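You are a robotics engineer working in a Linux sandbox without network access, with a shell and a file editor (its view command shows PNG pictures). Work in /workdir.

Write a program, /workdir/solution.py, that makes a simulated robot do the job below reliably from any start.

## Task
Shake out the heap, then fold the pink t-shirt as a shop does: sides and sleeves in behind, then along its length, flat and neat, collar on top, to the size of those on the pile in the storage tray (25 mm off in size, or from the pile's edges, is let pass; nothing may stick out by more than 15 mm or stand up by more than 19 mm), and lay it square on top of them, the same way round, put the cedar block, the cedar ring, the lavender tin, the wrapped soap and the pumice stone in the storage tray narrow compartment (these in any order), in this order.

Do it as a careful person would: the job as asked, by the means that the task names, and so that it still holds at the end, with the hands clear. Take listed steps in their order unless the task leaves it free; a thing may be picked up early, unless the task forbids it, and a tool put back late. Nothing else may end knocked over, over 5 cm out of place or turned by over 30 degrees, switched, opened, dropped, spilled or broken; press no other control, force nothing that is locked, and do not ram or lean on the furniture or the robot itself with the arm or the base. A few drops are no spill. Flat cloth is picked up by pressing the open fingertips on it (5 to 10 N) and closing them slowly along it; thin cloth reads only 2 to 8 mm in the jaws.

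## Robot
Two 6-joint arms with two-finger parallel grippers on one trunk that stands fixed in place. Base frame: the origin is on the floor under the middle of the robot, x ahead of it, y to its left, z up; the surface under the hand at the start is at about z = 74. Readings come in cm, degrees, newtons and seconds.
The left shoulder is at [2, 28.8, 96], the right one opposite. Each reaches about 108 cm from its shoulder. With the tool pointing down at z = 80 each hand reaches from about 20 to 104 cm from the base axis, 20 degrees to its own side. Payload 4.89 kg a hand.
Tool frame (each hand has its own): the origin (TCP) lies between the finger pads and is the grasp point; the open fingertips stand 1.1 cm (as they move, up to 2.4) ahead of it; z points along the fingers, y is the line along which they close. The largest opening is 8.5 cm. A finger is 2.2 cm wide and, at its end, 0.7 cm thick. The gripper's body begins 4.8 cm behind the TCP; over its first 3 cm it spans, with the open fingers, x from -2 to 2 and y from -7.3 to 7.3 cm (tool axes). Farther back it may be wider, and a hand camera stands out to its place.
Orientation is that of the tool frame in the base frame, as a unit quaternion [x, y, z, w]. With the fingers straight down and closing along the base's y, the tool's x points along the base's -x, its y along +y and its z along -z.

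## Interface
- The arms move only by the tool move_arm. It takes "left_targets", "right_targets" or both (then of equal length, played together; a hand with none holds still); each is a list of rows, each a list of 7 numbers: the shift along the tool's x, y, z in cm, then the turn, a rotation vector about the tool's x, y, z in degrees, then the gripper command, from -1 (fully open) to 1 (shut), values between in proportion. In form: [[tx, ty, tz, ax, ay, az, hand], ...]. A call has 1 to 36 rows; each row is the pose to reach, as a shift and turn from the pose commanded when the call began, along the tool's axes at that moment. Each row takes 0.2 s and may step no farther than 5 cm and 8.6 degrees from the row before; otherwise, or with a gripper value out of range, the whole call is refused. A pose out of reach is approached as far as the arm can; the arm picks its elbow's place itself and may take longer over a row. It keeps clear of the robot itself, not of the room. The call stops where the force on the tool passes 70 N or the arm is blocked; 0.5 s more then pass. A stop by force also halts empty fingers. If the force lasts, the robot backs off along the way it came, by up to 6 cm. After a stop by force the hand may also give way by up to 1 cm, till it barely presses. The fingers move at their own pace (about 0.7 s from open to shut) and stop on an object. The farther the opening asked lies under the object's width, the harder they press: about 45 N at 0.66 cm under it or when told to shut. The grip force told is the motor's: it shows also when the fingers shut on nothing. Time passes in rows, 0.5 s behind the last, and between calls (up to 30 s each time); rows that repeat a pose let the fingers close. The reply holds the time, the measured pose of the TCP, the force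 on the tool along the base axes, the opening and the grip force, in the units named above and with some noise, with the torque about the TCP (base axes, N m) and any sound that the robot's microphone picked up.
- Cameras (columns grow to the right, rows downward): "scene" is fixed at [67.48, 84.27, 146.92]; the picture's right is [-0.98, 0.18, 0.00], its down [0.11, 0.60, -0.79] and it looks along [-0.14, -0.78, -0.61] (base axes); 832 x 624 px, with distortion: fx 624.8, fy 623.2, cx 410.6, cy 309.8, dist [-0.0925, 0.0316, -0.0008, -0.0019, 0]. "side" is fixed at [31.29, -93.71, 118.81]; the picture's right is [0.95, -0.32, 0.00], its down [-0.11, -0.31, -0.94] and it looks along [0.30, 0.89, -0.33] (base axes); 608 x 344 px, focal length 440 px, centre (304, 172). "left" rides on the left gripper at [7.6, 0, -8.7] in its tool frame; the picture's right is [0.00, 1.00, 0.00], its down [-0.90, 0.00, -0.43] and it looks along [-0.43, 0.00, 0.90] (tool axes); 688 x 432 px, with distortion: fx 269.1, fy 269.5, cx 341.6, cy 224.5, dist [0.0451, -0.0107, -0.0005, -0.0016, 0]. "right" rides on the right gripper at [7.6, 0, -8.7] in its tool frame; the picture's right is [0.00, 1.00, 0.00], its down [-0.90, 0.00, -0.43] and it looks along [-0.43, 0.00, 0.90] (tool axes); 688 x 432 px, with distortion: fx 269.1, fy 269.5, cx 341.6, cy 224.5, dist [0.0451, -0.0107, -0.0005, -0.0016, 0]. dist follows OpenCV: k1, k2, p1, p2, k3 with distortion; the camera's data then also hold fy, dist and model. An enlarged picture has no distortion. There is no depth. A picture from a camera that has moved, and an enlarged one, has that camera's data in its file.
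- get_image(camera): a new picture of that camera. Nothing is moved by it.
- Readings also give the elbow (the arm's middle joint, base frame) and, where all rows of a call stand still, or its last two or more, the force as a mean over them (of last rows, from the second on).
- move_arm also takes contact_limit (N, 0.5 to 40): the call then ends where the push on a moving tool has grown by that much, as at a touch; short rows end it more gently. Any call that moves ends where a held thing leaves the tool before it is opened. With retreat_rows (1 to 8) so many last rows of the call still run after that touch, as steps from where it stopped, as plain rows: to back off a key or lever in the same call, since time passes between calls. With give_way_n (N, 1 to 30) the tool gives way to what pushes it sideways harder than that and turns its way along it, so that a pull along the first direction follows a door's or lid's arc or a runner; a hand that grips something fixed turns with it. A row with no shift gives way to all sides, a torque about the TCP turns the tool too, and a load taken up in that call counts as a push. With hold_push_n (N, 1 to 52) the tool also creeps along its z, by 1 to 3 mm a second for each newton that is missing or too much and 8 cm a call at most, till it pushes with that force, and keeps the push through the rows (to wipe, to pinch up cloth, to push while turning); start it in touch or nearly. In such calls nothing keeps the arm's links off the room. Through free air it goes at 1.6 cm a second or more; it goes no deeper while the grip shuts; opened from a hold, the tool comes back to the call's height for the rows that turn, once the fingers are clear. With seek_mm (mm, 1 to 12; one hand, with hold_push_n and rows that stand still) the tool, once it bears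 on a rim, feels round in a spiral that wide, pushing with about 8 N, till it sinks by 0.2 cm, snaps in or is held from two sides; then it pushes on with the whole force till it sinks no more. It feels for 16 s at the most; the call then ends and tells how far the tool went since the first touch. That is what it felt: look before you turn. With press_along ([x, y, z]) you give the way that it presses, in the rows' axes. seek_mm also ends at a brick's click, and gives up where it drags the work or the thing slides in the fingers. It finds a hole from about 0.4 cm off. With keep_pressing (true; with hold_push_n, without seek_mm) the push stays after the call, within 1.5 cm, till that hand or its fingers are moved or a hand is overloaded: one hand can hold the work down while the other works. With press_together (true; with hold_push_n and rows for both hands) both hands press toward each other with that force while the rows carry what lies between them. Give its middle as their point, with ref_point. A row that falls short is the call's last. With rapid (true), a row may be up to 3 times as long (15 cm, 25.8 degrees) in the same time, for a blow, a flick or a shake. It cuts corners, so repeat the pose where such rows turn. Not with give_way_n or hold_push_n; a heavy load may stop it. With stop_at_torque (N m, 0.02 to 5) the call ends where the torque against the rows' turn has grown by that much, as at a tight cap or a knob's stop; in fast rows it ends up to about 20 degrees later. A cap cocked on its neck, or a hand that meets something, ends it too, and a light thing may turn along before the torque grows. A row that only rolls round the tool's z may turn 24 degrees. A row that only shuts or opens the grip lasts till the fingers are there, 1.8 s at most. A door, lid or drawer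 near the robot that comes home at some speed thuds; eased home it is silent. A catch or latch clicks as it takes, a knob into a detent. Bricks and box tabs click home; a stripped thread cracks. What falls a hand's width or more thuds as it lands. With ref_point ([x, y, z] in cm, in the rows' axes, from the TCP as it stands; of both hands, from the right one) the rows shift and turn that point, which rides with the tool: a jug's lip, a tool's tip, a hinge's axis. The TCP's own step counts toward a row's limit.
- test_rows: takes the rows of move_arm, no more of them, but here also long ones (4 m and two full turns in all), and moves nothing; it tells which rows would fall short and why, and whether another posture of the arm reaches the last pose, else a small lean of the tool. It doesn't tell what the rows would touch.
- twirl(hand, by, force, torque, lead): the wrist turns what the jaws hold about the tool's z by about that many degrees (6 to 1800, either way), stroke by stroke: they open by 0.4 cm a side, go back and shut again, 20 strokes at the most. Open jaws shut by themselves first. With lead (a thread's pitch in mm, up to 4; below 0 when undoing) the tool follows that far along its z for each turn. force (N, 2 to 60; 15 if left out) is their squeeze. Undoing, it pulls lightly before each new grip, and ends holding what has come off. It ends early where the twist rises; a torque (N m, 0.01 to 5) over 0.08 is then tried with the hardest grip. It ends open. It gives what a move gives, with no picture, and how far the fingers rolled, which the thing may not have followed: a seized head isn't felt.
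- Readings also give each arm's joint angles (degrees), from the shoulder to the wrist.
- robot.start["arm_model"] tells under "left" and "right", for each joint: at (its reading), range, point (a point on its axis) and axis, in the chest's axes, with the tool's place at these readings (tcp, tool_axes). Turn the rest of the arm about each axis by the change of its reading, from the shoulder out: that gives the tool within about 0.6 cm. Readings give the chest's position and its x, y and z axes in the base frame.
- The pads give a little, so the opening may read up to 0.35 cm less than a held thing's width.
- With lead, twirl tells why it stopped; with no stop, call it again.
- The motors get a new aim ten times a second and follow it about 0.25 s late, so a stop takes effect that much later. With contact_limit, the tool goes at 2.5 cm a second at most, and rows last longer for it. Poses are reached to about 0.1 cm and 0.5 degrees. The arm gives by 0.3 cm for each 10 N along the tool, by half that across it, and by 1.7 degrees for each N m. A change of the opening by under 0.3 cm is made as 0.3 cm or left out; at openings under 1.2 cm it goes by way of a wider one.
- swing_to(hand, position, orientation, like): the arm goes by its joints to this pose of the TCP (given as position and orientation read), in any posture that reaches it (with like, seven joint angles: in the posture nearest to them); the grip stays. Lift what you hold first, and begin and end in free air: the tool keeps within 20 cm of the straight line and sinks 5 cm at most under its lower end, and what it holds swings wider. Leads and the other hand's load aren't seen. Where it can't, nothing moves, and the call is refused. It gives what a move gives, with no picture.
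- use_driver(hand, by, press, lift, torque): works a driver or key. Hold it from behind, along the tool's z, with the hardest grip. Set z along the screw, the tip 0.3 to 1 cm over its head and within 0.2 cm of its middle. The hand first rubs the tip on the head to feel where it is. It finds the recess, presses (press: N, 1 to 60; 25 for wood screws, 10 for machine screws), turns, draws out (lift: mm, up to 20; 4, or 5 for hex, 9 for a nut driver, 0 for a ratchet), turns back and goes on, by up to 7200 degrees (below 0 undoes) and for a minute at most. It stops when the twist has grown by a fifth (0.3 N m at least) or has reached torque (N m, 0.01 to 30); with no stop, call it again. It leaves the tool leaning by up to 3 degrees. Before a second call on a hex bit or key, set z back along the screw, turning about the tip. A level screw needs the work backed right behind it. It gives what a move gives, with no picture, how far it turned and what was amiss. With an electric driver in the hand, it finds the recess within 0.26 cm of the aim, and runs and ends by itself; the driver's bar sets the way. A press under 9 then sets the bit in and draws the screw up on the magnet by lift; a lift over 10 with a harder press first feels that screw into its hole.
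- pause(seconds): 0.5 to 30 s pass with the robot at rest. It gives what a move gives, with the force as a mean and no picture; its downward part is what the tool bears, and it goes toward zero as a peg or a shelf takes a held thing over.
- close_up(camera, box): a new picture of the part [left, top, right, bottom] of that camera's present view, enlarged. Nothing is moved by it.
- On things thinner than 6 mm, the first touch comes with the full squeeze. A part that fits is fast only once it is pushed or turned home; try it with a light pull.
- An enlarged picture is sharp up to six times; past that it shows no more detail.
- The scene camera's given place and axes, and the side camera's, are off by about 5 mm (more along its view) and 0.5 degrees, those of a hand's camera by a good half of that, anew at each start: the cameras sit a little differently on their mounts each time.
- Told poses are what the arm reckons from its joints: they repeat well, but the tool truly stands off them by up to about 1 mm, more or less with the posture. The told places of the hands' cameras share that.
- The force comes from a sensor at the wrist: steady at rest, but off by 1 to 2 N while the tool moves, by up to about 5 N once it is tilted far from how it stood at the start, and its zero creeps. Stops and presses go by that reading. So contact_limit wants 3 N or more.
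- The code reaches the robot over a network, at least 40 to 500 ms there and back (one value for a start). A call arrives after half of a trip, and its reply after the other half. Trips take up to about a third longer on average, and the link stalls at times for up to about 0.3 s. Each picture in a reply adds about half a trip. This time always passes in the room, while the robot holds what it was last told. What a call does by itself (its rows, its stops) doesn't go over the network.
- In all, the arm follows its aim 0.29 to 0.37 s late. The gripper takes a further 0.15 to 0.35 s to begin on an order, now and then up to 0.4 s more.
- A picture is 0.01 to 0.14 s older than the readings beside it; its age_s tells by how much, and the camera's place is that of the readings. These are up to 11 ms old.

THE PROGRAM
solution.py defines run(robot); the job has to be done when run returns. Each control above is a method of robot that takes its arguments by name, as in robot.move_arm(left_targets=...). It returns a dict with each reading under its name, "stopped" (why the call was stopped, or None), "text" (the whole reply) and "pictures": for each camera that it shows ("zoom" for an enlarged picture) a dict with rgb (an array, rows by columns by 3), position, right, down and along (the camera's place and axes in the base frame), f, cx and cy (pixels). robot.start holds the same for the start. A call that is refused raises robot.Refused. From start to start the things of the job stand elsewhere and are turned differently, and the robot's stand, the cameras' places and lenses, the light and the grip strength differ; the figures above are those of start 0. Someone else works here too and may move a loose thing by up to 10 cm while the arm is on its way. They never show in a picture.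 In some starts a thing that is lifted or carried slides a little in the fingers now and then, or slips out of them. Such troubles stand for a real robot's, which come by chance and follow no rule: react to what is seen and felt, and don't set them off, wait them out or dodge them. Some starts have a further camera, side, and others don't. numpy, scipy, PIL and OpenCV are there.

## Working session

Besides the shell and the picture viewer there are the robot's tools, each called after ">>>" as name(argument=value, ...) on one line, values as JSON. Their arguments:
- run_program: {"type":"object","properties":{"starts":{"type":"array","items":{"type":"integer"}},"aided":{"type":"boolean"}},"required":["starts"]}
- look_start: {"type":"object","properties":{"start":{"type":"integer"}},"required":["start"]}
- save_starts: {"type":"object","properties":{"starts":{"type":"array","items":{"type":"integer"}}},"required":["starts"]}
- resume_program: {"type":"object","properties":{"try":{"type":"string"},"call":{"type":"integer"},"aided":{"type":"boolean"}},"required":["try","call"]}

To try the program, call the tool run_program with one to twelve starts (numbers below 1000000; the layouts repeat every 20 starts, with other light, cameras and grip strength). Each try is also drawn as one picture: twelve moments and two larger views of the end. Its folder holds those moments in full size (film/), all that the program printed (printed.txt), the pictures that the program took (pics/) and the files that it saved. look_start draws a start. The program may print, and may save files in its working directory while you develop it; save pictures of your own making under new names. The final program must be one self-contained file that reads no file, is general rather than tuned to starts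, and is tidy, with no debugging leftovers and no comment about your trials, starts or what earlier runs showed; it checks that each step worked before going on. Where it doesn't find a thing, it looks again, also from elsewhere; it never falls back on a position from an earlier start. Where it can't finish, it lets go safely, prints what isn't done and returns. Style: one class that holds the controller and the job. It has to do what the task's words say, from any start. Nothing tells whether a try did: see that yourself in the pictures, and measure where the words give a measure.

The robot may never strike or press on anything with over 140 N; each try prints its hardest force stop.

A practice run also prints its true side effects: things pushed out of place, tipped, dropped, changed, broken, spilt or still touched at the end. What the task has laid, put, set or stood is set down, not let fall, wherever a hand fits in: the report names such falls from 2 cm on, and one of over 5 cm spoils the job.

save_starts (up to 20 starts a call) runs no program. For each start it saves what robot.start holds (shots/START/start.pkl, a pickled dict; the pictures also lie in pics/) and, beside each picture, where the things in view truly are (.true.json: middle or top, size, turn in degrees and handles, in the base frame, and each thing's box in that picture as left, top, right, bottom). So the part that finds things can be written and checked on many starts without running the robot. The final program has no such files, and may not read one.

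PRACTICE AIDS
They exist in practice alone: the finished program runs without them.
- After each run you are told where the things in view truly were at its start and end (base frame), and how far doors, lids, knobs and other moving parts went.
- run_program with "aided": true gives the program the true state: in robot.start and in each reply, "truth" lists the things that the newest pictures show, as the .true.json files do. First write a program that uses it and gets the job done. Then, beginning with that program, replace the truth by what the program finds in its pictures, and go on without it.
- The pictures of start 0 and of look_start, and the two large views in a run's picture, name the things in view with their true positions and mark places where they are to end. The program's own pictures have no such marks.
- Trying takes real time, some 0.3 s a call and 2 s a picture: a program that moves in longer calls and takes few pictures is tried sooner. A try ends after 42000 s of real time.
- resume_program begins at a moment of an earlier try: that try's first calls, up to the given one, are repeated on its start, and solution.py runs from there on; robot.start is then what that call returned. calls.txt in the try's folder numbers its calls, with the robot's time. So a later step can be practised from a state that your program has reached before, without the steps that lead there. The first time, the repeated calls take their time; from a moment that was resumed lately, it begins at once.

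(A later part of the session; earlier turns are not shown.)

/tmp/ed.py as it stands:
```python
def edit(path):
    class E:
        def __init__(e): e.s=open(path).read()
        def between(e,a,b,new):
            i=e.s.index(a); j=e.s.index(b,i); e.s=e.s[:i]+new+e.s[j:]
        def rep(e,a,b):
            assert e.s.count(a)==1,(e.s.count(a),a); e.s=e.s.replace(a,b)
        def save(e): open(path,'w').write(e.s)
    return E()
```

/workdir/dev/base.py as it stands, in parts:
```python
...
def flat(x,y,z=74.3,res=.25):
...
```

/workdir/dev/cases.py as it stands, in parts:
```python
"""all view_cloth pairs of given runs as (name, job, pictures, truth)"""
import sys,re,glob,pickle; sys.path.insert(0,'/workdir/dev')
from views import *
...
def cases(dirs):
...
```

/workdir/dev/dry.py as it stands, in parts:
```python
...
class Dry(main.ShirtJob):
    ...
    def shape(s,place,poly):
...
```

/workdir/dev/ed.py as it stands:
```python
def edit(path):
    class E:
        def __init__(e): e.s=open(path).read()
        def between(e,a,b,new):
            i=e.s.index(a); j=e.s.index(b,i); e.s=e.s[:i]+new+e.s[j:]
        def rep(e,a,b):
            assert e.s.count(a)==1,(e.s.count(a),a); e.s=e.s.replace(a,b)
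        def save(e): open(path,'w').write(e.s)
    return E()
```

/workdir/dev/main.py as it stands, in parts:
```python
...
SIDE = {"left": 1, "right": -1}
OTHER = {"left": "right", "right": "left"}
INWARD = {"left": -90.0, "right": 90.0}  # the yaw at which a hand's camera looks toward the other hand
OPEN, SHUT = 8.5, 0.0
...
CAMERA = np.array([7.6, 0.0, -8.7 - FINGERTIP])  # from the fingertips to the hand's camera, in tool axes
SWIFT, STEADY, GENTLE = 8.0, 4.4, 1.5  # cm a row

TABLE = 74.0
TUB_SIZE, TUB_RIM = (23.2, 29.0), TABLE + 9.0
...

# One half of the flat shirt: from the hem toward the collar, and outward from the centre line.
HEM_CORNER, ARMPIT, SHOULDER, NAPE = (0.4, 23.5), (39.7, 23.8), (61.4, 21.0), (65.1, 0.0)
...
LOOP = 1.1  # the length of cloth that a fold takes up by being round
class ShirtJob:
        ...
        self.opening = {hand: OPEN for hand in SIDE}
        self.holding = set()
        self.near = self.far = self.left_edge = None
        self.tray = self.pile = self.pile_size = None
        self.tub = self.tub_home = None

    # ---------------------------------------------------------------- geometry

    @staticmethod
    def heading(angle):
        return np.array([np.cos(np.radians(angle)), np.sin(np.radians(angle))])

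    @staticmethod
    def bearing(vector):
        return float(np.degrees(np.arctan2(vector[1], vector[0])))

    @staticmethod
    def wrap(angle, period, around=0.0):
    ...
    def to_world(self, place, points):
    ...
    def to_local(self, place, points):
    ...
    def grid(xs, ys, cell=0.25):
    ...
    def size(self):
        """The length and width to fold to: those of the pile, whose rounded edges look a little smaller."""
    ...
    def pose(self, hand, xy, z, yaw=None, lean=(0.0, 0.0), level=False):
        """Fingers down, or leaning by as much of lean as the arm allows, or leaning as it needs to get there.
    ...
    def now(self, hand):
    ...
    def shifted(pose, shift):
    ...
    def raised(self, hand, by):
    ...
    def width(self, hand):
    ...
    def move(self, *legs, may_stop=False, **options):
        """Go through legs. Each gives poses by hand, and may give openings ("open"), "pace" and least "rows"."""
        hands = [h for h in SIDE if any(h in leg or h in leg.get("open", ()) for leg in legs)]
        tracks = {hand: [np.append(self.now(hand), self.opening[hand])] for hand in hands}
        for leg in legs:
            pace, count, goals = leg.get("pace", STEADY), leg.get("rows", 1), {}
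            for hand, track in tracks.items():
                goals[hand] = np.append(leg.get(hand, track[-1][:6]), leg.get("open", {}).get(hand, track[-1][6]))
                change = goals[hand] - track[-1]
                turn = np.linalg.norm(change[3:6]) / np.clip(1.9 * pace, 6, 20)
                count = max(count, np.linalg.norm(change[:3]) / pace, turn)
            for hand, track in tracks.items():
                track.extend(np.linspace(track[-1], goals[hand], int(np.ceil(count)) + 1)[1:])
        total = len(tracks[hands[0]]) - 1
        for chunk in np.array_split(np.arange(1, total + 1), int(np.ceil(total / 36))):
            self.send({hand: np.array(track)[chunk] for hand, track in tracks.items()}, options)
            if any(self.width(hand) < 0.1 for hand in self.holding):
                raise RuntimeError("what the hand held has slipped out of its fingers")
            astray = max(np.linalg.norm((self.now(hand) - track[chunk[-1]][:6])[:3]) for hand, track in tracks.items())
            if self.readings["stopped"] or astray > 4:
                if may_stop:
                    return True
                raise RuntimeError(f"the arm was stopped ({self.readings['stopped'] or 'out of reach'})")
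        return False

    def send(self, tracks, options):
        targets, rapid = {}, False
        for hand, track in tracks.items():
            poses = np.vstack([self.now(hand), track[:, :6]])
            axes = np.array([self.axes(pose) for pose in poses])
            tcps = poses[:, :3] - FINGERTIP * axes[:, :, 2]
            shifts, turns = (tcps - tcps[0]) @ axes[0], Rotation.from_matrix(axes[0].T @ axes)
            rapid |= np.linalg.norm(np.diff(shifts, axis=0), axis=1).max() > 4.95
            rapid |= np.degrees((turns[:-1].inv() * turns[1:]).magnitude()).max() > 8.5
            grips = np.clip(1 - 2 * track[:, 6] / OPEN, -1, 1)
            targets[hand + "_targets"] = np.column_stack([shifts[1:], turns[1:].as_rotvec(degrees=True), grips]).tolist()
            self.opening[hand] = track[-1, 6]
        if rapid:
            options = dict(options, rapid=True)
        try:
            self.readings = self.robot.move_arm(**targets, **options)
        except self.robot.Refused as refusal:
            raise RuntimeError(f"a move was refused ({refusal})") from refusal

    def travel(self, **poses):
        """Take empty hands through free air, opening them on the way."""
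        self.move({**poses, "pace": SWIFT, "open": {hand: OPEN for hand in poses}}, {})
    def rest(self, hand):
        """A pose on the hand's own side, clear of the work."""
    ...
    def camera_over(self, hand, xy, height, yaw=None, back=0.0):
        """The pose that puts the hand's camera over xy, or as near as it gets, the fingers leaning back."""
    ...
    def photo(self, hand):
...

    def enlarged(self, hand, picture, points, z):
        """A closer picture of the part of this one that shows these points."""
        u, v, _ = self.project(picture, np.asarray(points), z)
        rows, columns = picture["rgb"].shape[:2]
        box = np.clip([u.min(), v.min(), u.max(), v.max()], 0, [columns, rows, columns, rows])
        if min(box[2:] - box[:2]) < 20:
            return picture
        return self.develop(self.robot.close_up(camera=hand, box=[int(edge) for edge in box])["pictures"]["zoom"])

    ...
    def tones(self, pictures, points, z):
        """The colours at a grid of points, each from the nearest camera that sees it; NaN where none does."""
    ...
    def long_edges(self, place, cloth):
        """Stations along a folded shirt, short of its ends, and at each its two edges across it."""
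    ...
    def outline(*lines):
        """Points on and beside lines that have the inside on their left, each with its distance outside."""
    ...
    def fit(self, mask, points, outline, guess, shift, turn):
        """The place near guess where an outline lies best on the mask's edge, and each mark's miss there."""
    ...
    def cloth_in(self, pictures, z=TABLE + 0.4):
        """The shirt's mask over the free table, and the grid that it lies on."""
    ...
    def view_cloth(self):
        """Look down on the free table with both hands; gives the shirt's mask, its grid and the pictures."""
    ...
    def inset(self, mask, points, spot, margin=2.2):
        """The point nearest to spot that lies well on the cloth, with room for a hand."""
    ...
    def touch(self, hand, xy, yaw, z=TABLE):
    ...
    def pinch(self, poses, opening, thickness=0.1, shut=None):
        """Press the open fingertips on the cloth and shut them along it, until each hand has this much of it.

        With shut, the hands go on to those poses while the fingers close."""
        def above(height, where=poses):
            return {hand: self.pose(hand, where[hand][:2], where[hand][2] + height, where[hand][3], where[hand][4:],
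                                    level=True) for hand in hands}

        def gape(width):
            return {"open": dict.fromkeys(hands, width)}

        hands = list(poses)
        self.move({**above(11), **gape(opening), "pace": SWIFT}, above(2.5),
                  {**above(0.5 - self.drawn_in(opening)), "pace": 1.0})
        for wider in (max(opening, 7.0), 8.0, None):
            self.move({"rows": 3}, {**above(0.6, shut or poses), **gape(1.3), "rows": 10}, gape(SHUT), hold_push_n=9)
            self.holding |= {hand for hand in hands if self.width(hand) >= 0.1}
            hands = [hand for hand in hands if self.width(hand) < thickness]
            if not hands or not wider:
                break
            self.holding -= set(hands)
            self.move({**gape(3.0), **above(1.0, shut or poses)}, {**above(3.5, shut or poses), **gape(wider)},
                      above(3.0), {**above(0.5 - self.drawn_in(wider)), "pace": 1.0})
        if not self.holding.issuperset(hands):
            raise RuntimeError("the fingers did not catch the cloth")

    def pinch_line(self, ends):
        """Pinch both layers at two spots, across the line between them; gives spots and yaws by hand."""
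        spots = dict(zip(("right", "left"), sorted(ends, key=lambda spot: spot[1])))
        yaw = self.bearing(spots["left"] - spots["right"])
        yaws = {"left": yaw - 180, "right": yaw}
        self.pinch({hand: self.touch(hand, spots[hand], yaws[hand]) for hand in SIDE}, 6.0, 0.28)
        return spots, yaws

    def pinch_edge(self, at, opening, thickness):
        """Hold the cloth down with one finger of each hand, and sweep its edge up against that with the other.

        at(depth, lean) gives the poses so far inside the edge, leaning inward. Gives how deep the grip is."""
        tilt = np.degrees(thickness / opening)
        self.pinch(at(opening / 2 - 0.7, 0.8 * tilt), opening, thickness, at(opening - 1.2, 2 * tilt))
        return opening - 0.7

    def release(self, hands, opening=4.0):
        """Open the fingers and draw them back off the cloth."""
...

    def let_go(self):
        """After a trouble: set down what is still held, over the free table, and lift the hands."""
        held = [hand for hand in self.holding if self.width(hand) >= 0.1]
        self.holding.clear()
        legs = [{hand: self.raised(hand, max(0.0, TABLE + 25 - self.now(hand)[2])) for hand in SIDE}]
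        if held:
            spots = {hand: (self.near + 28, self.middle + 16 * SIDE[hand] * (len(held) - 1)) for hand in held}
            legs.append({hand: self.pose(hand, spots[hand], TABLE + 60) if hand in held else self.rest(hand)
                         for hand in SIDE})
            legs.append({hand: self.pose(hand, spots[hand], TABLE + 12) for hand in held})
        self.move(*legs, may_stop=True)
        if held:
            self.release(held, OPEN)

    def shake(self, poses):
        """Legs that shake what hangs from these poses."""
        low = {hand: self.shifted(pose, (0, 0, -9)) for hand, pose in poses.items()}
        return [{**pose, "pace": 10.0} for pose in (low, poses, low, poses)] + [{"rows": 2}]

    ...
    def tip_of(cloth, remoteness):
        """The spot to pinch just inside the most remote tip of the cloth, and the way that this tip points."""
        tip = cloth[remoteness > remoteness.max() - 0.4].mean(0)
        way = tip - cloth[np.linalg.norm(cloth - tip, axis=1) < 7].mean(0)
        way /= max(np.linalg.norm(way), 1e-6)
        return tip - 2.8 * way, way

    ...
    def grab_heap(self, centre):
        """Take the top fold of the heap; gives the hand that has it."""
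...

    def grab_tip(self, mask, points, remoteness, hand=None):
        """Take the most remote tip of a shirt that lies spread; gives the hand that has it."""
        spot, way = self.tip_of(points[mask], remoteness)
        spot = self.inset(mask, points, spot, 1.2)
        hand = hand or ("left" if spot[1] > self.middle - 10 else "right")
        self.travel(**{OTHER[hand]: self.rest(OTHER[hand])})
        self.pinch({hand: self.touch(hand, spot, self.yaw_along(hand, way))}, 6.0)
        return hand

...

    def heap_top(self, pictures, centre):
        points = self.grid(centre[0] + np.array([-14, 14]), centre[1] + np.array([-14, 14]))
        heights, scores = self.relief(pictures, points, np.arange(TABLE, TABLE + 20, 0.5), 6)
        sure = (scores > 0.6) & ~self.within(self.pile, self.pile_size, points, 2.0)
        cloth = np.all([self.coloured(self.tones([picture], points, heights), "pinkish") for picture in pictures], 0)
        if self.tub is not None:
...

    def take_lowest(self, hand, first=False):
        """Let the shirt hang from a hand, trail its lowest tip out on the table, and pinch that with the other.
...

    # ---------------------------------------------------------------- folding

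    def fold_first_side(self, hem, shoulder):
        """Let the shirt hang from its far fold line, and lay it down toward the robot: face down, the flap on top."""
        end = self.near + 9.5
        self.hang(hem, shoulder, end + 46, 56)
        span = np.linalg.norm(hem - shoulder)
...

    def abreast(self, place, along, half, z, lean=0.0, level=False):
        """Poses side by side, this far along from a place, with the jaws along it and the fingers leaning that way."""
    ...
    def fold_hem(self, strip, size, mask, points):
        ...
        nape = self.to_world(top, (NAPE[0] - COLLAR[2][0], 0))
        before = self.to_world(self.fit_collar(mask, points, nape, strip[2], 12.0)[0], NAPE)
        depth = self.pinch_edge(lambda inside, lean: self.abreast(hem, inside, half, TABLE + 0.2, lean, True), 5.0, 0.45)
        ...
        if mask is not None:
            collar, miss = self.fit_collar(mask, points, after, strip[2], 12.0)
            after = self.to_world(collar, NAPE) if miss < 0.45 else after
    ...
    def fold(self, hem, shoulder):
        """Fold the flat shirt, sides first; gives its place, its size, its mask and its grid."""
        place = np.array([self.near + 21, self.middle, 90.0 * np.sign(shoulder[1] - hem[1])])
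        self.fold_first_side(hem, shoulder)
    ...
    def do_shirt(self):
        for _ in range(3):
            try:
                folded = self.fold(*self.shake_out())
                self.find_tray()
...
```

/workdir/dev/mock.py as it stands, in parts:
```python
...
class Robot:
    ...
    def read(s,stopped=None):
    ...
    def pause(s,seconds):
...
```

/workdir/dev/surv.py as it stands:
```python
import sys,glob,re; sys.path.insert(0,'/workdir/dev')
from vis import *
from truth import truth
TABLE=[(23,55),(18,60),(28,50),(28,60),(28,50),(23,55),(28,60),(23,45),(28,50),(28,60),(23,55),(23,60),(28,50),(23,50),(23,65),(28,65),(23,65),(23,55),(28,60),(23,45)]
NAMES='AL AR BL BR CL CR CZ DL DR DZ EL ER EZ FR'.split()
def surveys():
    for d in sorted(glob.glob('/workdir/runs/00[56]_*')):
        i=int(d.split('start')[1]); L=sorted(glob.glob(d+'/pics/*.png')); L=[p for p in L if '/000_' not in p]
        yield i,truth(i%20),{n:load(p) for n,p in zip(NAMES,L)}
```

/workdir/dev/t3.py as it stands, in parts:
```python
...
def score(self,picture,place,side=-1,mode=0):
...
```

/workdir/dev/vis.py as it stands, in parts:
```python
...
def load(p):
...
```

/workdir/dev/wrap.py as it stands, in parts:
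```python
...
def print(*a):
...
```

```bash
cd /workdir; cat >> dev/t3.py <<'EOF'
print()
def seam(self,picture,place):
    G=self.grid((61.2,65.2),(-4.5,4.5),0.1); G[...,0]+=0.012*G[...,1]**2
    light=self.tones([picture],self.to_world(place,G),74.4)[...,2]
    s=cv2.resize(np.nan_to_num(light),(3,len(light)),interpolation=cv2.INTER_AREA)
    return np.median(((s[:-14]+s[14:])/2-s[7:-7]).max(0)), np.exp(light.mean())
for name,front,J,pic,p in pickle.load(open('/tmp/necks.pkl','rb')):
    a=score(J,pic,p,-1,2); b,g=seam(J,pic,p); print(name.ljust(10),'F' if front else 'b','%.3f %.3f ratio %.2f G %.0f'%(a,b,a/b,g))
EOF
python3 dev/t3.py | tail -22
```

```text
09s2#44    F 0.083 0.105 ratio 0.79 G 161
09s2#54    F 0.086 0.137 ratio 0.63 G 147
09s2#64    b 0.006 0.074 ratio 0.08 G 169
09s2#74    F 0.085 0.101 ratio 0.84 G 175
09s2#94    F 0.082 0.112 ratio 0.73 G 150
09s2#104   b 0.010 0.095 ratio 0.10 G 187
09s2#115   F 0.069 0.102 ratio 0.68 G 178
09s7#54    F 0.079 0.100 ratio 0.79 G 165
09s7#65    F 0.078 0.108 ratio 0.73 G 156
11s7#12    F 0.075 0.094 ratio 0.80 G 161
14s21#65   b 0.024 0.123 ratio 0.19 G 89
14s21#78   b 0.015 0.115 ratio 0.13 G 93
14s21#118  b 0.015 0.135 ratio 0.11 G 84
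14s21#131  b 0.008 0.148 ratio 0.06 G 94
14s21#145  F 0.075 0.206 ratio 0.36 G 90
14s22#97   b 0.001 0.068 ratio 0.01 G 216
14s29#129  F 0.086 0.116 ratio 0.75 G 117
14s35#145  b 0.012 0.103 ratio 0.11 G 150
14s35#158  b 0.010 0.111 ratio 0.09 G 127
14s36#65   b -0.006 0.094 ratio -0.07 G 146
14s36#103  b 0.013 0.105 ratio 0.12 G 143
14s36#116  b 0.011 0.115 ratio 0.09 G 141
```

```bash
cd /workdir; cp dev/main.py dev/main_v3.py; cat > /tmp/e1.py <<'EOF'
import sys; sys.path.insert(0,'/workdir/dev')
from ed import edit
e=edit('/workdir/dev/main.py')
e.between('# One half of the flat shirt','LOOP =','''# The flat shirt: from the middle of its hem toward the collar, and outward from its centre line.
HEM_CORNER, ARMPIT, SHOULDER, NAPE = (0.4, 23.5), (39.7, 23.8), (61.4, 21.0), (65.1, 0.0)
COLLAR = [NAPE, (65.4, 4.0), (66.7, 7.5), (65.1, 9.3)]
SLEEVE = [SHOULDER, (57.3, 28.4), (50.3, 36.0), (38.3, 28.8)]
SIDE_AND_HEM = [ARMPIT, HEM_CORNER, (0.0, 0.0), (0.0, -10.0)]
''')
e.between('        total = len(tracks[hands[0]]) - 1','    def send(self','''        tracks = {hand: np.array(track[1:]) for hand, track in tracks.items()}
        restarts = 0
        while total := len(tracks[hands[0]]):
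            count = int(np.ceil(total / np.ceil(total / 36)))
            stopped = self.send({hand: track[:count] for hand, track in tracks.items()}, options)
            if any(self.width(hand) < 0.1 for hand in self.holding):
                raise RuntimeError("what the hand held has slipped out of its fingers")
            astray = np.max([np.linalg.norm(track[:count, [0, 1, 2, 6]] - [*self.now(hand)[:3], self.width(hand)], axis=1)
                             for hand, track in tracks.items()], 0)
            if stopped:
                self.opening.update({hand: track[astray.argmin(), 6] for hand, track in tracks.items()})
            if stopped and ("left the tool" in stopped or "broke" in stopped) and restarts < 3:
                count, restarts = astray.argmin(), restarts + 1  # loose cloth brushed the fingers, or the link broke
            elif stopped or astray[-1] > 9:
                if may_stop:
                    return True
                raise RuntimeError(f"the arm was stopped ({stopped or 'out of reach'})")
            tracks = {hand: track[count:] for hand, track in tracks.items()}
        return False

''')
e.rep('''        except self.robot.Refused as refusal:
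            raise RuntimeError(f"a move was refused ({refusal})") from refusal
''','''        except self.robot.Refused as refusal:
            self.readings = self.robot.pause(seconds=0.5)
            return str(refusal)
        return self.readings["stopped"]
''')
e.between('    def enlarged(self','    @staticmethod\n    def project','')
e.rep('''            self.move({"rows": 3}, {**above(0.6, shut or poses), **gape(1.3), "rows": 10}, gape(SHUT), hold_push_n=9)
''','''            self.move({"rows": 3}, {**above(0.6, shut or poses), **gape(1.2 + thickness), "rows": 10}, hold_push_n=9)
            self.move(gape(SHUT))
''')
e.between('    def pinch_line(self','    def pinch_edge','''    def pinch_line(self, hem, shoulder):
        """Pinch both layers at a spot on the hem and one on a shoulder, across the line between them."""
        turn = self.bearing(shoulder - hem) - 90
        self.pinch({hand: self.touch(hand, spot, INWARD[hand] + turn)
                    for hand, spot in (("left", shoulder), ("right", hem))}, 6.0, 0.28)

''')
e.between('    def let_go(self','    def shake(self','''    def let_go(self):
        """After a trouble: set down what is still held, over the free table, and lift the hands."""
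        held = [hand for hand in SIDE if self.opening[hand] == SHUT and self.width(hand) >= 0.1]
        self.holding.clear()
        legs = [{"open": {hand: max(self.opening[hand], 4.0) for hand in SIDE if hand not in held}},
                {hand: self.raised(hand, max(0.0, TABLE + 25 - self.now(hand)[2])) for hand in SIDE}]
        for height in (60, 10) if held else ():
            spots = {hand: (self.near + 28, self.middle + 16 * SIDE[hand] * (len(held) - 1)) for hand in held}
            legs.append({hand: self.pose(hand, spots[hand], TABLE + height) if hand in held else self.rest(hand)
                         for hand in SIDE})
        self.move(*legs, may_stop=True)
        if held:
            self.release(held, OPEN)

''')
e.rep('return tip - 2.8 * way, way','return tip - 2.5 * way, way')
e.between('    def grab_tip(self','    def heap_top','''    def grab_tip(self, mask, points):
        """Take the tip that lies farthest from the long axis of a spread shirt; gives the hand that has it."""
        cloth = points[mask]
        across = np.linalg.eigh(np.cov(cloth.T))[1][:, 0]
        spot, way = self.tip_of(cloth, np.abs((cloth - cloth.mean(0)) @ across))
        hand = "left" if spot[1] > self.middle - 10 else "right"
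        self.travel(**{OTHER[hand]: self.rest(OTHER[hand])})
        self.pinch_tip(hand, self.inset(mask, points, spot, 1.2), way)
        return hand

    def pinch_tip(self, hand, spot, way):
        yaw = INWARD[hand] + np.clip(self.wrap(self.bearing(way) - INWARD[hand], 180), -65, 65)
        self.pinch({hand: self.touch(hand, spot, yaw)}, 6.0)

''')
e.between('    def take_lowest(self','    # ---------------------------------------------------------------- folding','''    def take_lowest(self, hand, bunched=False):
        """Let the shirt hang from a hand, drag its lowest tip out on the table, and pinch that with the other.

        Bunched, as it comes out of the heap, it hangs shorter and is shaken first."""
        other = OTHER[hand]
        if hand == "left":
            start, way = np.array([max(self.near + 22, 44), self.tray_edge + 9]), self.heading(90)
        else:
            start = np.array([max(self.near + 9, 32), min(self.middle + 6, 26)])
            way = self.heading(self.bearing([self.near + 50, self.tray_edge - 8] - start))
        if other in self.holding:
            self.holding.remove(other)
            back = self.now(other)[:2] + 0.25 * (self.now(hand) - self.now(other))[:2]
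            self.move({hand: self.raised(hand, 10), other: self.pose(other, back, TABLE + 28), "pace": 6.0},
                      {hand: self.raised(hand, 20), "open": {other: OPEN}, "rows": 3})
        for top, low, length in [(64, 15, 52)] if bunched else [(78, 44, 63), (72, 24, 60)]:
            high, end = {hand: self.pose(hand, start, TABLE + top)}, start + length * way
            self.move({hand: self.raised(hand, 18 if self.now(hand)[2] < TABLE + 30 else 0), other: self.rest(other),
                       "pace": SWIFT}, {**high, "pace": 7.0}, *(self.shake(high) if bunched else [{"rows": 3}]))
            self.move({hand: self.pose(hand, start + 0.45 * length * way, TABLE + low + 7), "pace": 6.0},
                      {hand: self.pose(hand, end, TABLE + low), "pace": 5.0,
                       other: self.camera_over(other, end - 44 * way, 48, self.bearing(way))}, {})
            mask, points = self.cloth_in([self.photo(other)])
            cloth = points[mask] if mask is not None else np.empty((0, 2))
            cloth = cloth[(end - cloth) @ way > 16]
            if len(cloth) > 400:
                spot, way = self.tip_of(cloth, np.linalg.norm(cloth - end, axis=1))
                self.pinch_tip(other, self.inset(mask, points, spot, 1.2), way)
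                return other
        raise RuntimeError("the shirt did not trail out on the table")

    def apart(self, x, span, height, lean=0.0, y=None, yaws=INWARD):
        """Poses this far apart along y, by default such that the shirt just clears the tray."""
        y = max(self.middle - 1, self.tray_edge + 35.5) if y is None else y
        return {hand: self.pose(hand, (x, y + span / 2 * SIDE[hand]), TABLE + height, yaws[hand], (lean, 0.0))
                for hand in SIDE}

    def stretch(self, most):
        """Draw the hands apart until the cloth between them is taut; gives how far apart to carry it."""
        self.move({**{hand: self.shifted(self.now(hand), (0, most / 2 * SIDE[hand], 0)) for hand in SIDE},
                   "pace": 0.5}, contact_limit=3.5, may_stop=True)
        return self.now("left")[1] - self.now("right")[1] - 1.0

    def lay_diagonal(self):
        """Hold the shirt out between a hem corner and the opposite sleeve, and lay it down away from the robot."""
        start, end = max(self.near - 1, 21), self.near + 48
        self.move({hand: self.raised(hand, 10) for hand in SIDE if self.now(hand)[2] < TABLE + 10},
                  {**self.apart(start + 12, 60, 52), "pace": 6.0})
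        span = min(self.stretch(16), self.left_edge - self.tray_edge - 7)

        def at(x, height):
            return self.apart(x, span, height, y=self.middle + 1)

        self.move(at(start + 12, 58), *self.shake(at(start + 12, 58)), at(start, 48), at(start + 3, 40),
                  at(end - 6, 6), {**at(end, 1.5), "pace": 3.0})
        self.release(SIDE)

    def shake_by_shoulders(self, place, mask, points):
        """Shake the shirt by its shoulders and lay its lower part down; then the right hand takes the far hem corner."""
        half, slant = 16.5, 25.0
        spots = {hand: self.to_world(place, (self.shoulder_line(half) - 2.0, -half * SIDE[hand])) for hand in SIDE}
        spots = {hand: self.inset(mask, points, spot, 1.5) for hand, spot in spots.items()}
        yaw = self.wrap(place[2] - 90, 360, 90)
        self.pinch({hand: self.touch(hand, spots[hand], min(yaw - 12 * SIDE[hand], 155)) for hand in SIDE}, 5.2)
        start = np.array([*(spots["left"] + spots["right"]) / 2, yaw])
        end = np.array([self.near + 26.0, self.tray_edge + 10.0, slant])

        def at(centre, height, ahead=0.0):
            centre = centre + [*ahead * self.heading(slant + 77), 0]
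            return {hand: self.pose(hand, self.to_world(centre, ((half + 0.3) * SIDE[hand], 0)), TABLE + height, centre[2])
                    for hand in SIDE}

        self.move({**{hand: self.raised(hand, 16) for hand in SIDE}, "pace": 5.0},
                  *({**at(start + (end - start) * part, 16 + 60 * np.sqrt(part)), "pace": SWIFT}
                    for part in np.linspace(0.1, 1, 10)), *self.shake(at(end, 76)), {"rows": 2})
        self.move(at(end, 63, 3), at(end, 52, 15), at(end, 37, 31), {"rows": 1})
        self.holding.remove("right")
        corner = self.to_world(end, (HEM_CORNER[1], 3))
        clear = self.shifted(self.now("right"), (0, -10, 12))
        self.move({"open": {"right": OPEN}}, {"right": clear, "left": at(end, 30, 38)["left"]},
                  {"right": self.camera_over("right", corner - [4, 8], 48), "pace": SWIFT}, {})
        mask, points = self.cloth_in([self.photo("right")])
        if mask is None:
            raise RuntimeError("the hem is not found")
        spot, _ = self.tip_of(points[mask], points[mask] @ self.heading(slant - 45))
        if np.linalg.norm(spot - corner) > 18:
            raise RuntimeError("the hem did not hang free")
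        spot = self.inset(mask, points, spot + self.heading(slant + 135))
        self.pinch({"right": self.touch("right", spot, slant + 90)}, 6.0, 0.28)

    def lay_flat(self, left_yaw=INWARD["left"]):
        """Let the shirt hang from one side, held at hem and shoulder, and lay it down toward the robot."""
        end, span = max(self.near + 5, 26), 56.0

        def at(x, height):
            return self.apart(end + x, span, height, yaws={**INWARD, "left": left_yaw})

        self.move({**{hand: self.raised(hand, 20) for hand in SIDE}, "pace": 6.0}, {**at(48, 68), "pace": 6.0},
                  *self.shake(at(48, 68)))
        span = self.stretch(8)
        self.move(at(57, 64), {"rows": 2}, at(52, 47), at(29, 26), at(6, 6), {**at(0, 1.5), "pace": 3.0})
        self.release(SIDE)

    @staticmethod
    def shoulder_line(across):
        return np.interp(across, (COLLAR[-1][1], SHOULDER[1]), (COLLAR[-1][0], SHOULDER[0]))

    def collar_to(self, across):
        """The outline from the nape to this far out on a shoulder, and the same leading in on the other side."""
        half = COLLAR + [(self.shoulder_line(across), across)]
        return half, [(along, -out) for along, out in half[:0:-1]]

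    def fit_part(self, mask, points, line, side, anchor, guess, shift, turn):
        """Fit a part of the shirt's outline, mirrored where side is -1, whose point anchor lies near guess.

        Gives the place of the shirt as this part tells it (the middle of its hem), and the mean miss."""
        line = (np.array(line) - anchor) * (1, side)
        place, misses = self.fit(mask, points, self.outline(line[::side]), np.array(guess), shift, turn)
        place[:2] = self.to_world(place, np.multiply(anchor, (-1, -side)))
        return place, np.minimum(np.abs(misses), 3).mean()

    def fit_collar(self, mask, points, nape, yaw):
        half, other_half = self.collar_to(12.0)
        return self.fit_part(mask, points, other_half + half, 1, NAPE, (*nape, yaw), 7.5, 16)

    def match_diagonal(self, mask, points):
        """If the shirt lies folded on its diagonal with both shoulders free: its place as they tell it."""
        cloth, line = points[mask], self.collar_to(18.0)[1] + COLLAR + SLEEVE
        fits = [self.fit_part(mask, points, line, side, SHOULDER,
                              (np.percentile(cloth[:, 0], 1), cloth[:, 1].mean(), 135.0 * side), 18, 28)
                for side in (1, -1)]
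        place, miss = min(fits, key=lambda fit: fit[1])
        if miss > 0.75 or mask.sum() / 16 < 1500:
            return None
        return self.fit_collar(mask, points, self.to_world(place, NAPE), place[2])[0]

    def match_flat(self, mask, points):
        """If the shirt lies spread with its hem toward the tray: its place as the collar tells it, and its hem's offset."""
        cloth, line = points[mask], self.collar_to(13.0)[1] + COLLAR + SLEEVE + SIDE_AND_HEM
        top = cloth[cloth[:, 1] > cloth[:, 1].max() - 3].mean(0)
        place, miss = self.fit_part(mask, points, line, -1, NAPE, (*top, 90.0), 9, 16)
        if miss > 1.0 or mask.sum() / 16 < 2400:
            return None
        local = self.to_local(place, cloth)
        along = local[np.abs(local[:, 1] + 13.0) < 0.5, 0]
        place[:2] = self.to_world(place, (along.max() - self.shoulder_line(13.0), 0))
        return place, self.shoulder_line(13.0) - np.ptp(along)

    def far_line(self, mask, points, place, hem, across):
        """The spots on the hem and on the shoulder at this distance from the centre line, on the far side."""
        spots = self.to_world(place, [(hem + 2.6, -across), (self.shoulder_line(across) - 2.6, -across)])
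        return [self.inset(mask, points, spot) for spot in spots]

    def neckline(self, place, picture):
        """How plainly both edges of the deep front neckband show, on the far side."""
        rings = self.grid((-1.2, 3.5), (-1.0, 5.4), 0.1)
        arcs = (rings[..., :1] + (7.7, 6.5)) * np.moveaxis(self.heading(180 + 10 * rings[..., 1]), 0, -1)
        scores = []
        for centre in self.grid((64.9, 68.2), (-1.6, 1.7), 0.4).reshape(-1, 2):
            light = self.tones([picture], self.to_world(place, arcs + centre), TABLE + 0.4)[..., 2]
            sectors = cv2.resize(np.nan_to_num(light), (4, len(light)), interpolation=cv2.INTER_AREA)
            dips = (sectors[:-14] + sectors[14:]) / 2 - sectors[7:-7]
            scores.append(np.sort([*dips[3:8].max(0), *dips[25:31].max(0)])[1])
        return max(scores)

    def shake_out(self):
        """Bring the shirt to lie flat and face up, its hem toward the tray; gives the ends of its far fold line."""
        while self.readings["clock"] < PATIENCE:
            mask, points, pictures = self.view_cloth()
            if flat := self.match_flat(mask, points):
                if self.neckline(flat[0], pictures["left"]) > 0.036:
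                    return self.far_line(mask, points, *flat, (self.size[1] + LOOP) / 2)
                self.pinch_line(*self.far_line(mask, points, *flat, 20.5))
                self.lay_flat()
            elif (place := self.match_diagonal(mask, points)) is not None:
                self.shake_by_shoulders(place, mask, points)
                self.lay_flat(left_yaw=0.0)
            else:
                if mask.sum() / 16 < 800:
                    hand = self.take_lowest(self.grab_heap(points[mask].mean(0)), bunched=True)
                else:
                    hand = self.grab_tip(mask, points)
                self.take_lowest(self.take_lowest(hand))
                self.lay_diagonal()
        raise RuntimeError("the shirt does not come to lie flat")

''')
e.between('        end = self.near + 9.5\n        self.hang','    def abreast(self','''        end, slack = self.near + 9.5, np.linalg.norm(hem - shoulder)

        def at(x, height, lean=0.0, span=slack + 3.2):
            return self.apart(end + x, span, height, lean)

        self.pinch_line(hem, shoulder)
        self.move({**{hand: self.raised(hand, 22) for hand in SIDE}, "pace": 6.0}, {**at(46, 56, 0, slack), "pace": 6.0},
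                  {**at(50, 53), "pace": 2.5}, {"rows": 2})
        self.move({**at(45, 47), "pace": 3.0}, at(38, 35), at(8, 7.5, 20), {**at(3, 3, 20), "pace": 2.0},
                  {**at(0, 1.2, 20), "pace": GENTLE}, at(0, 1.2, 20, slack))
        self.release(SIDE, 3.0)

    def fold_second_side(self, place, mask, points):
        """Carry the far hem corner and the far sleeve over onto the back, to leave a strip as wide as the pile."""
        stations, edges = self.long_edges(place, points[mask])
        slope, offset = np.polyfit(stations, edges[1], 1)
        if np.abs(edges[1] - offset - slope * stations).max() > 2:
            raise RuntimeError("the first side did not fold in cleanly")
        fold = np.array([*self.to_world(place, (0, offset - self.size[1])), place[2] + np.degrees(slope)])
        out, local = self.heading(fold[2] - 90), self.to_local(fold, points[mask])
        hem = local[np.abs(local[:, 1] + 3) < 1, 0].min()
        corner = local[np.abs(local[:, 0] - hem - 2.6) < 0.5, 1].min()
        tip = self.to_world(fold, (hem + SLEEVE[2][0], self.size[1] / 2 - SLEEVE[2][1]))
        by_sleeve, miss = self.fit_part(mask, points, SLEEVE, -1, SLEEVE[2], (*tip, fold[2]), 6, 16)
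        if miss > 1.0 or not 4 < -corner < 15:
            raise RuntimeError("the second side does not lie flat")
        rims = {"left": self.to_world(by_sleeve, (52.0, -33.8)), "right": self.to_world(fold, (hem + 2.4, corner))}
        yaws = {hand: INWARD[hand] + self.bearing(out) for hand in SIDE}
        depth = self.pinch_edge(lambda inside, lean: {
            hand: self.pose(hand, rims[hand] - out * inside, TABLE + 0.1, yaws[hand], -out * lean, level=True)
            for hand in SIDE}, 4.6, 0.28)

        def at(part, rise, lean, pull=0.7):
            """Poses at this part of each hand's own way from the fold line, and this part of it in height."""
            poses = {}
            for hand, rim in rims.items():
                flap = (rim - fold[:2]) @ out - depth
                spot = rim - out * (depth + flap * (1 - part) + LOOP * min(part, 0)) + (0, pull * SIDE[hand])
                poses[hand] = self.pose(hand, spot, TABLE + 1.5 + flap * rise, yaws[hand], out * lean)
            return poses

        self.move({**at(0.7, 0.4, 0), "pace": 2.5}, {**at(0.0, 0.7, 15), "pace": 2.5},
                  {**at(-0.7, 0.3, 30), "pace": 2.5}, {**at(-1.0, 0.0, 35), "pace": GENTLE}, at(-1.0, 0.0, 35, 0.0))
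        self.release(SIDE, 3.0)

''')
e.rep("self.fit_collar(mask, points, nape, strip[2], 12.0)","self.fit_collar(mask, points, nape, strip[2])")
e.rep("self.fit_collar(mask, points, after, strip[2], 12.0)","self.fit_collar(mask, points, after, strip[2])")
e.rep("self.middle, 90.0 * np.sign(shoulder[1] - hem[1])])","self.middle, 90.0])")
e.rep("        for _ in range(3):\n            try:\n                folded","        while self.readings[\"clock\"] < PATIENCE:\n            try:\n                folded")
e.rep("SWIFT, STEADY, GENTLE = 8.0, 4.4, 1.5  # cm a row\n","SWIFT, STEADY, GENTLE = 8.0, 4.4, 1.5  # cm a row\nPATIENCE = 800.0  # seconds after which no new attempt at the shirt is begun\n")
e.save()
EOF
python3 /tmp/e1.py; grep -n "enlarged\|both_at\|fit_corner\|CORNER\b" dev/main.py; cat > dev/t4.py <<'EOF'
from cases import *
import time
for name,J,pics,T in cases(sys.argv[1:] or sorted(glob.glob('runs/009_*')+glob.glob('runs/014_*'))):
    mask,points=J.cloth_in(pics.values())
    if mask is None or mask.sum()/16<1400 or T is None: continue
    ms=[]; f=J.fit_part
    def fp(*a):
        o=f(*a); ms.append(round(o[1],2)); return o
    J.fit_part=fp; t=time.time()
    fl=J.match_flat(mask,points); d=J.match_diagonal(mask,points); del J.fit_part
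    s=''
    if fl: s+='FLAT nape err %s hem %.1f yaw %.0f neck %.3f'%((J.to_world(fl[0],main.NAPE)-T[4][:2]).round(1),fl[1],fl[0][2],J.neckline(fl[0],pics['left']))
    if d is not None: s+=' DIAG nape err %s yaw %.0f'%((J.to_world(d,main.NAPE)-T[4][:2]).round(1),d[2])
    cloth=points[mask]; across=np.linalg.eigh(np.cov(cloth.T))[1][:,0]; spot,_=J.tip_of(cloth,np.abs((cloth-cloth.mean(0))@across))
    print(name.ljust(10),mask.sum()//16,[float(m) for m in ms],s,'tip->HHSS',np.linalg.norm(T[:4,:2]-spot,axis=1).round().astype(int),'%.1fs'%(time.time()-t))
EOF
python3 dev/t4.py
```

```text
38:HEM_CORNER, ARMPIT, SHOULDER, NAPE = (0.4, 23.5), (39.7, 23.8), (61.4, 21.0), (65.1, 0.0)
41:SIDE_AND_HEM = [ARMPIT, HEM_CORNER, (0.0, 0.0), (0.0, -10.0)]
775:        corner = self.to_world(end, (HEM_CORNER[1], 3))
09s0#44    1484 [1.92, 1.35, 0.59]  tip->HHSS [41  2 45 42] 0.2s
09s0#54    2333 [2.16, 1.46, 1.25]  tip->HHSS [69 50  2 59] 0.2s
09s0#65    2328 [2.16, 1.46, 1.27]  tip->HHSS [69 50  2 59] 0.2s
09s0#76    2330 [2.16, 1.43, 1.26]  tip->HHSS [69 50  2 59] 0.2s
09s2#44    2025 [2.32, 1.2, 0.49, 0.1]  DIAG nape err [ 0.1 -0.2] yaw -123 tip->HHSS [10 52  2 50] 0.2s
09s2#54    3122 [1.54, 1.51, 1.27]  tip->HHSS [50 74 42  2] 0.2s
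09s2#64    3186 [1.96, 1.57, 1.36]  tip->HHSS [70 43  1 65] 0.2s
09s2#74    3265 [1.83, 1.69, 1.32]  tip->HHSS [46 67 56  7] 0.2s
09s2#84    3045 [1.76, 1.59, 1.3]  tip->HHSS [50 60 47  9] 0.2s
09s2#94    3336 [1.99, 1.47, 1.04]  tip->HHSS [49 71 56  2] 0.2s
09s2#104   2982 [1.38, 1.64, 1.35]  tip->HHSS [65 38  2 57] 0.2s
09s2#115   3168 [1.58, 1.66, 1.38]  tip->HHSS [49 68 51  2] 0.2s
09s7#44    1825 [2.29, 1.04, 0.76]  tip->HHSS [ 9 47  3 42] 0.2s
09s7#54    2964 [1.42, 1.5, 1.43]  tip->HHSS [50 73 40  3] 0.2s
09s7#65    2963 [1.42, 1.5, 1.42]  tip->HHSS [50 73 40  3] 0.2s
09s7#76    2962 [1.42, 1.48, 1.44]  tip->HHSS [50 73 40  3] 0.2s
14s21#65   1780 [2.31, 0.44, 1.2, 0.12]  DIAG nape err [ 0.2 -0.2] yaw 119 tip->HHSS [ 6 50  3 50] 0.2s
14s21#78   1646 [1.89, 1.42, 1.39]  tip->HHSS [18 60 13 47] 0.1s
14s21#86   1645 [1.89, 1.41, 1.39]  tip->HHSS [18 60 13 47] 0.1s
14s21#118  1863 [2.43, 0.48, 1.44, 0.12]  DIAG nape err [0.4 0.2] yaw 132 tip->HHSS [43  3 48 63] 0.2s
14s21#131  2907 [0.5, 1.56, 1.42] FLAT nape err [1.3 0.1] hem 0.7 yaw 89 neck 0.008 tip->HHSS [52 71 43  3] 0.2s
14s21#145  3010 [0.71, 1.4, 1.42] FLAT nape err [0.8 0.7] hem -1.3 yaw 90 neck 0.071 tip->HHSS [72 52  3 39] 0.2s
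14s22#97   1738 [2.44, 1.4, 0.37, 0.17]  DIAG nape err [-0.1 -0.4] yaw -126 tip->HHSS [50 13 62  1] 0.2s
14s22#120  1843 [2.3, 1.63, 0.97]  tip->HHSS [ 3 41 51 50] 0.1s
14s29#65   1933 [2.14, 1.43, 1.22]  tip->HHSS [ 3 43 19 52] 0.2s
14s29#97   1845 [2.11, 1.33, 1.31]  tip->HHSS [21 52  2 32] 0.2s
14s29#129  1813 [2.39, 1.07, 0.54, 0.21]  DIAG nape err [ 0.2 -0.3] yaw -125 tip->HHSS [10 52  2 48] 0.2s
14s35#65   1901 [2.24, 1.11, 1.26]  tip->HHSS [ 2 44 15 49] 0.2s
14s35#73   1901 [1.79, 1.1, 1.24]  tip->HHSS [ 2 44 15 49] 0.2s
14s35#105  1914 [2.19, 1.02, 1.26]  tip->HHSS [ 2 44 14 48] 0.2s
14s35#113  1913 [2.2, 1.02, 1.26]  tip->HHSS [ 2 44 14 48] 0.2s
14s35#145  2010 [2.29, 0.37, 1.43, 0.12]  DIAG nape err [0.3 0.9] yaw 141 tip->HHSS [43  5 44 66] 0.2s
14s35#158  2693 [1.13, 1.35, 1.61]  tip->HHSS [50 44 12 54] 0.2s
14s36#65   1742 [2.16, 0.35, 1.46, 0.16]  DIAG nape err [0.1 0.3] yaw 140 tip->HHSS [ 7 39  4 58] 0.2s
14s36#103  2037 [2.25, 0.31, 1.41, 0.15]  DIAG nape err [0.3 0.4] yaw 132 tip->HHSS [10 47  4 65] 0.2s
14s36#116  2387 [1.28, 1.11, 1.5]  tip->HHSS [51 55 13 55] 0.2s
```

```bash
cd /workdir; cat > /tmp/e2.py <<'EOF'
import sys; sys.path.insert(0,'/workdir/dev')
from ed import edit
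e=edit('/workdir/dev/main.py')
e.between('        tracks = {hand: np.array(track[1:]) for','    def send(self','''        return self.follow({hand: np.array(track[1:]) for hand, track in tracks.items()}, may_stop, options)

    def follow(self, tracks, may_stop, options):
        """Send rows of poses and openings, a call at a time; tells whether the arms were stopped."""
        restarts = 0
        while total := len(next(iter(tracks.values()))):
            count = int(np.ceil(total / np.ceil(total / 36)))
            rows = {hand: track[:count] for hand, track in tracks.items()}
            stopped = self.send(rows, options)
            if any(self.width(hand) < 0.1 for hand in self.holding):
                raise RuntimeError("what the hand held has slipped out of its fingers")
            away = np.max([np.linalg.norm(rows[hand][:, :3] - self.now(hand)[:3], axis=1) for hand in rows], 0)
            if stopped:
                count = np.argmin(away + sum(np.abs(rows[hand][:, 6] - self.width(hand)) for hand in rows))
                self.opening.update({hand: rows[hand][count, 6] for hand in rows})
            if stopped and ("left the tool" in stopped or "broke the call off" in stopped) and restarts < 3:
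                restarts += 1  # loose cloth has brushed the fingers, or the link has failed: go on from here
            elif stopped or away[-1] > 4:
                if may_stop:
                    return True
                raise RuntimeError(f"the arm was stopped ({stopped or 'out of reach'})")
            tracks = {hand: track[count:] for hand, track in tracks.items()}
        return False

''')
e.rep('''            self.move({hand: self.raised(hand, 18 if self.now(hand)[2] < TABLE + 30 else 0), other: self.rest(other),
                       "pace": SWIFT}, {**high, "pace": 7.0}, *(self.shake(high) if bunched else [{"rows": 3}]))
''','''            self.move({hand: self.raised(hand, 18), other: self.rest(other), "pace": SWIFT}, {**high, "pace": 7.0},
                      *(self.shake(high) if bunched else [{"rows": 3}]))
''')
e.rep('''{hand: self.raised(hand, 10) for hand in SIDE if self.now(hand)[2] < TABLE + 10},
                  {**self.apart''','''{hand: self.raised(hand, 8) for hand in SIDE}, {**self.apart''')
e.rep("miss > 0.75 or mask.sum() / 16 < 1500","miss > 0.68 or mask.sum() / 16 < 1600")
e.save()
EOF
python3 /tmp/e2.py
cat > dev/dry2.py <<'EOF'
"""kinematic dry run of the shake-out and side folds for all layouts with nominal geometry"""
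import sys; sys.path.insert(0,'/workdir/dev')
src=open('/workdir/dev/dry.py').read().split('\nfor i in map')[0]; exec(src)
S=main.SIDE
class D2(Dry):
    def __init__(s,i):
        super().__init__(i); s.tub=np.array([s.far-12.1,s.middle-14,180.]); s.t=0; s.leans={}; s.xmin=99
    def send(s,tracks,options):
        super().send(tracks,options); s.t+=.5+.2*len(next(iter(tracks.values())))
        n=s.out[-1][0]
        for h in tracks:
            s.xmin=min(s.xmin,tracks[h][:,0].min())
            if h in s.holding: s.leans[n]=max(s.leans.get(n,0),np.linalg.norm(tracks[h][:,4:6],axis=1).max().round())
    def stretch(s,most): return 73. if most>10 else 59.
    def cloth_in(s,*a):
        n=[f.name for f in traceback.extract_stack()][-2]
        if n=='take_lowest':
            h=[h for h in S if h in s.holding][0]; o=main.OTHER[h]; way=s.heading(s.P[o][3]); d=s.D if s.P[h][2]>100 else 33
            s.tips.append((s.P[h][:2]-d*way-[s.near,s.tray_edge]).round().astype(int).tolist())
            return s.shape(np.array([*(s.P[h][:2]-d*way),s.P[o][3]]),[(0,0),(8,-8),(40,-8),(40,8),(8,8)])
        return s.shape(np.array([s.near+26.,s.tray_edge+10,25.]),[(-23,4),(23,4),(23,40),(-23,40)])
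def view(J): J.travel(**{h:J.camera_over(h,(J.near+30,J.middle+27*S[h]),54) for h in S})
for i in map(int,sys.argv[1:]) if len(sys.argv)>1 else range(20):
    J=D2(i); J.tips=[]; full=J.shape(np.array([J.near,J.middle,0.]),[(-5,-45),(70,-45),(70,45),(-5,45)])
    for first,D in (('right',40),('left',30)):
        J.D=D; view(J); J.travel(**{first:J.pose(first,(J.near+25,J.middle-10),84),main.OTHER[first]:J.rest(main.OTHER[first])}); J.holding={first}
        J.take_lowest(J.take_lowest(J.take_lowest(first,True))); J.lay_diagonal()
    t0=J.t
    for nape,yaw in (((18,18),132),((24,19),141),((27,25),119),((26,-24),-126),((29,-28),-123),((22,-22),-135)):
        view(J); p=np.array([J.near+nape[0],J.middle+nape[1],yaw],float); p[:2]=J.to_world(p,(-65.1,0))
        J.shake_by_shoulders(p,*full); J.lay_flat(0.)
    view(J); y=J.apart(0,0,0)['left'][1]; p=np.array([max(J.near+5,26)+18,y-30.5,90.])
    J.pinch_line(*J.far_line(*full,p,0,20.5)); J.lay_flat(); view(J); J.fold_first_side(*J.far_line(*full,p,0,14.3))
    print(i,TT[i],'t %.0f'%(t0/2),'xmin %.0f'%J.xmin,J.tips,{k[:9]:int(v) for k,v in J.leans.items() if v>45})
    seen=set()
    for n,(g,w),bad,_ in J.out:
        if (g<4 or bad) and (n,bad[:4],g<4) not in seen: print('     ',n,'%.1f'%g,w,bad); seen.add((n,bad[:4],g<4))
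EOF
time python3 dev/dry2.py 0 1 2 3 7 11 13 15 16 19
```

```text
0 (23, 55) t 59 xmin 22 [[21, 28], [22, 32], [24, 25], [22, 28], [30, 17], [22, 42]] {'follow': 48}
1 (18, 60) t 59 xmin 21 [[26, 21], [26, 32], [29, 18], [26, 28], [35, 10], [26, 42]] {'follow': 51}
      follow 0.4 l[51 51 76 30  0  0] r[26 29 76 54  0  0] 
2 (28, 50) t 59 xmin 27 [[21, 29], [22, 32], [23, 26], [22, 28], [30, 18], [22, 42]] {'follow': 57}
3 (28, 60) t 58 xmin 27 [[21, 25], [22, 32], [24, 22], [22, 28], [31, 14], [22, 42]] {'follow': 56}
7 (23, 45) t 59 xmin 22 [[21, 28], [22, 32], [23, 25], [22, 28], [30, 17], [22, 42]] {'follow': 54}
      follow 15.7 l[ 41  -5  87 120   0   0] r[ 67 -24  87 151   0   0] leftq5=177
11 (23, 60) t 58 xmin 22 [[21, 26], [22, 32], [24, 23], [22, 28], [30, 15], [22, 42]] {'follow': 51}
      follow 3.4 l[66 52 85 17  0  0] r[38 36 85 41  0  0] 
13 (23, 50) t 59 xmin 22 [[21, 27], [22, 32], [24, 24], [22, 28], [30, 16], [22, 42]] {'follow': 50}
15 (28, 65) t 59 xmin 27 [[22, 21], [22, 32], [25, 18], [22, 28], [32, 11], [22, 42]] {'follow': 60}
      follow 3.2 l[72 57 85 17  0  0] r[43 41 85 41  5  4] 
16 (23, 65) t 59 xmin 22 [[22, 21], [22, 32], [25, 18], [22, 28], [32, 11], [22, 42]] {'follow': 51}
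      follow 2.5 l[56 54 81 30  0  0] r[32 32 81 54  0  0] 
19 (23, 45) t 59 xmin 22 [[21, 27], [22, 32], [24, 24], [22, 28], [30, 16], [22, 42]] {'follow': 52}
      follow 14.5 l[ 41  -3  87 120   0   0] r[ 67 -21  87 151   0   0] leftq5=176
real	0m24.370s
user	0m24.076s
sys	0m0.448s
```

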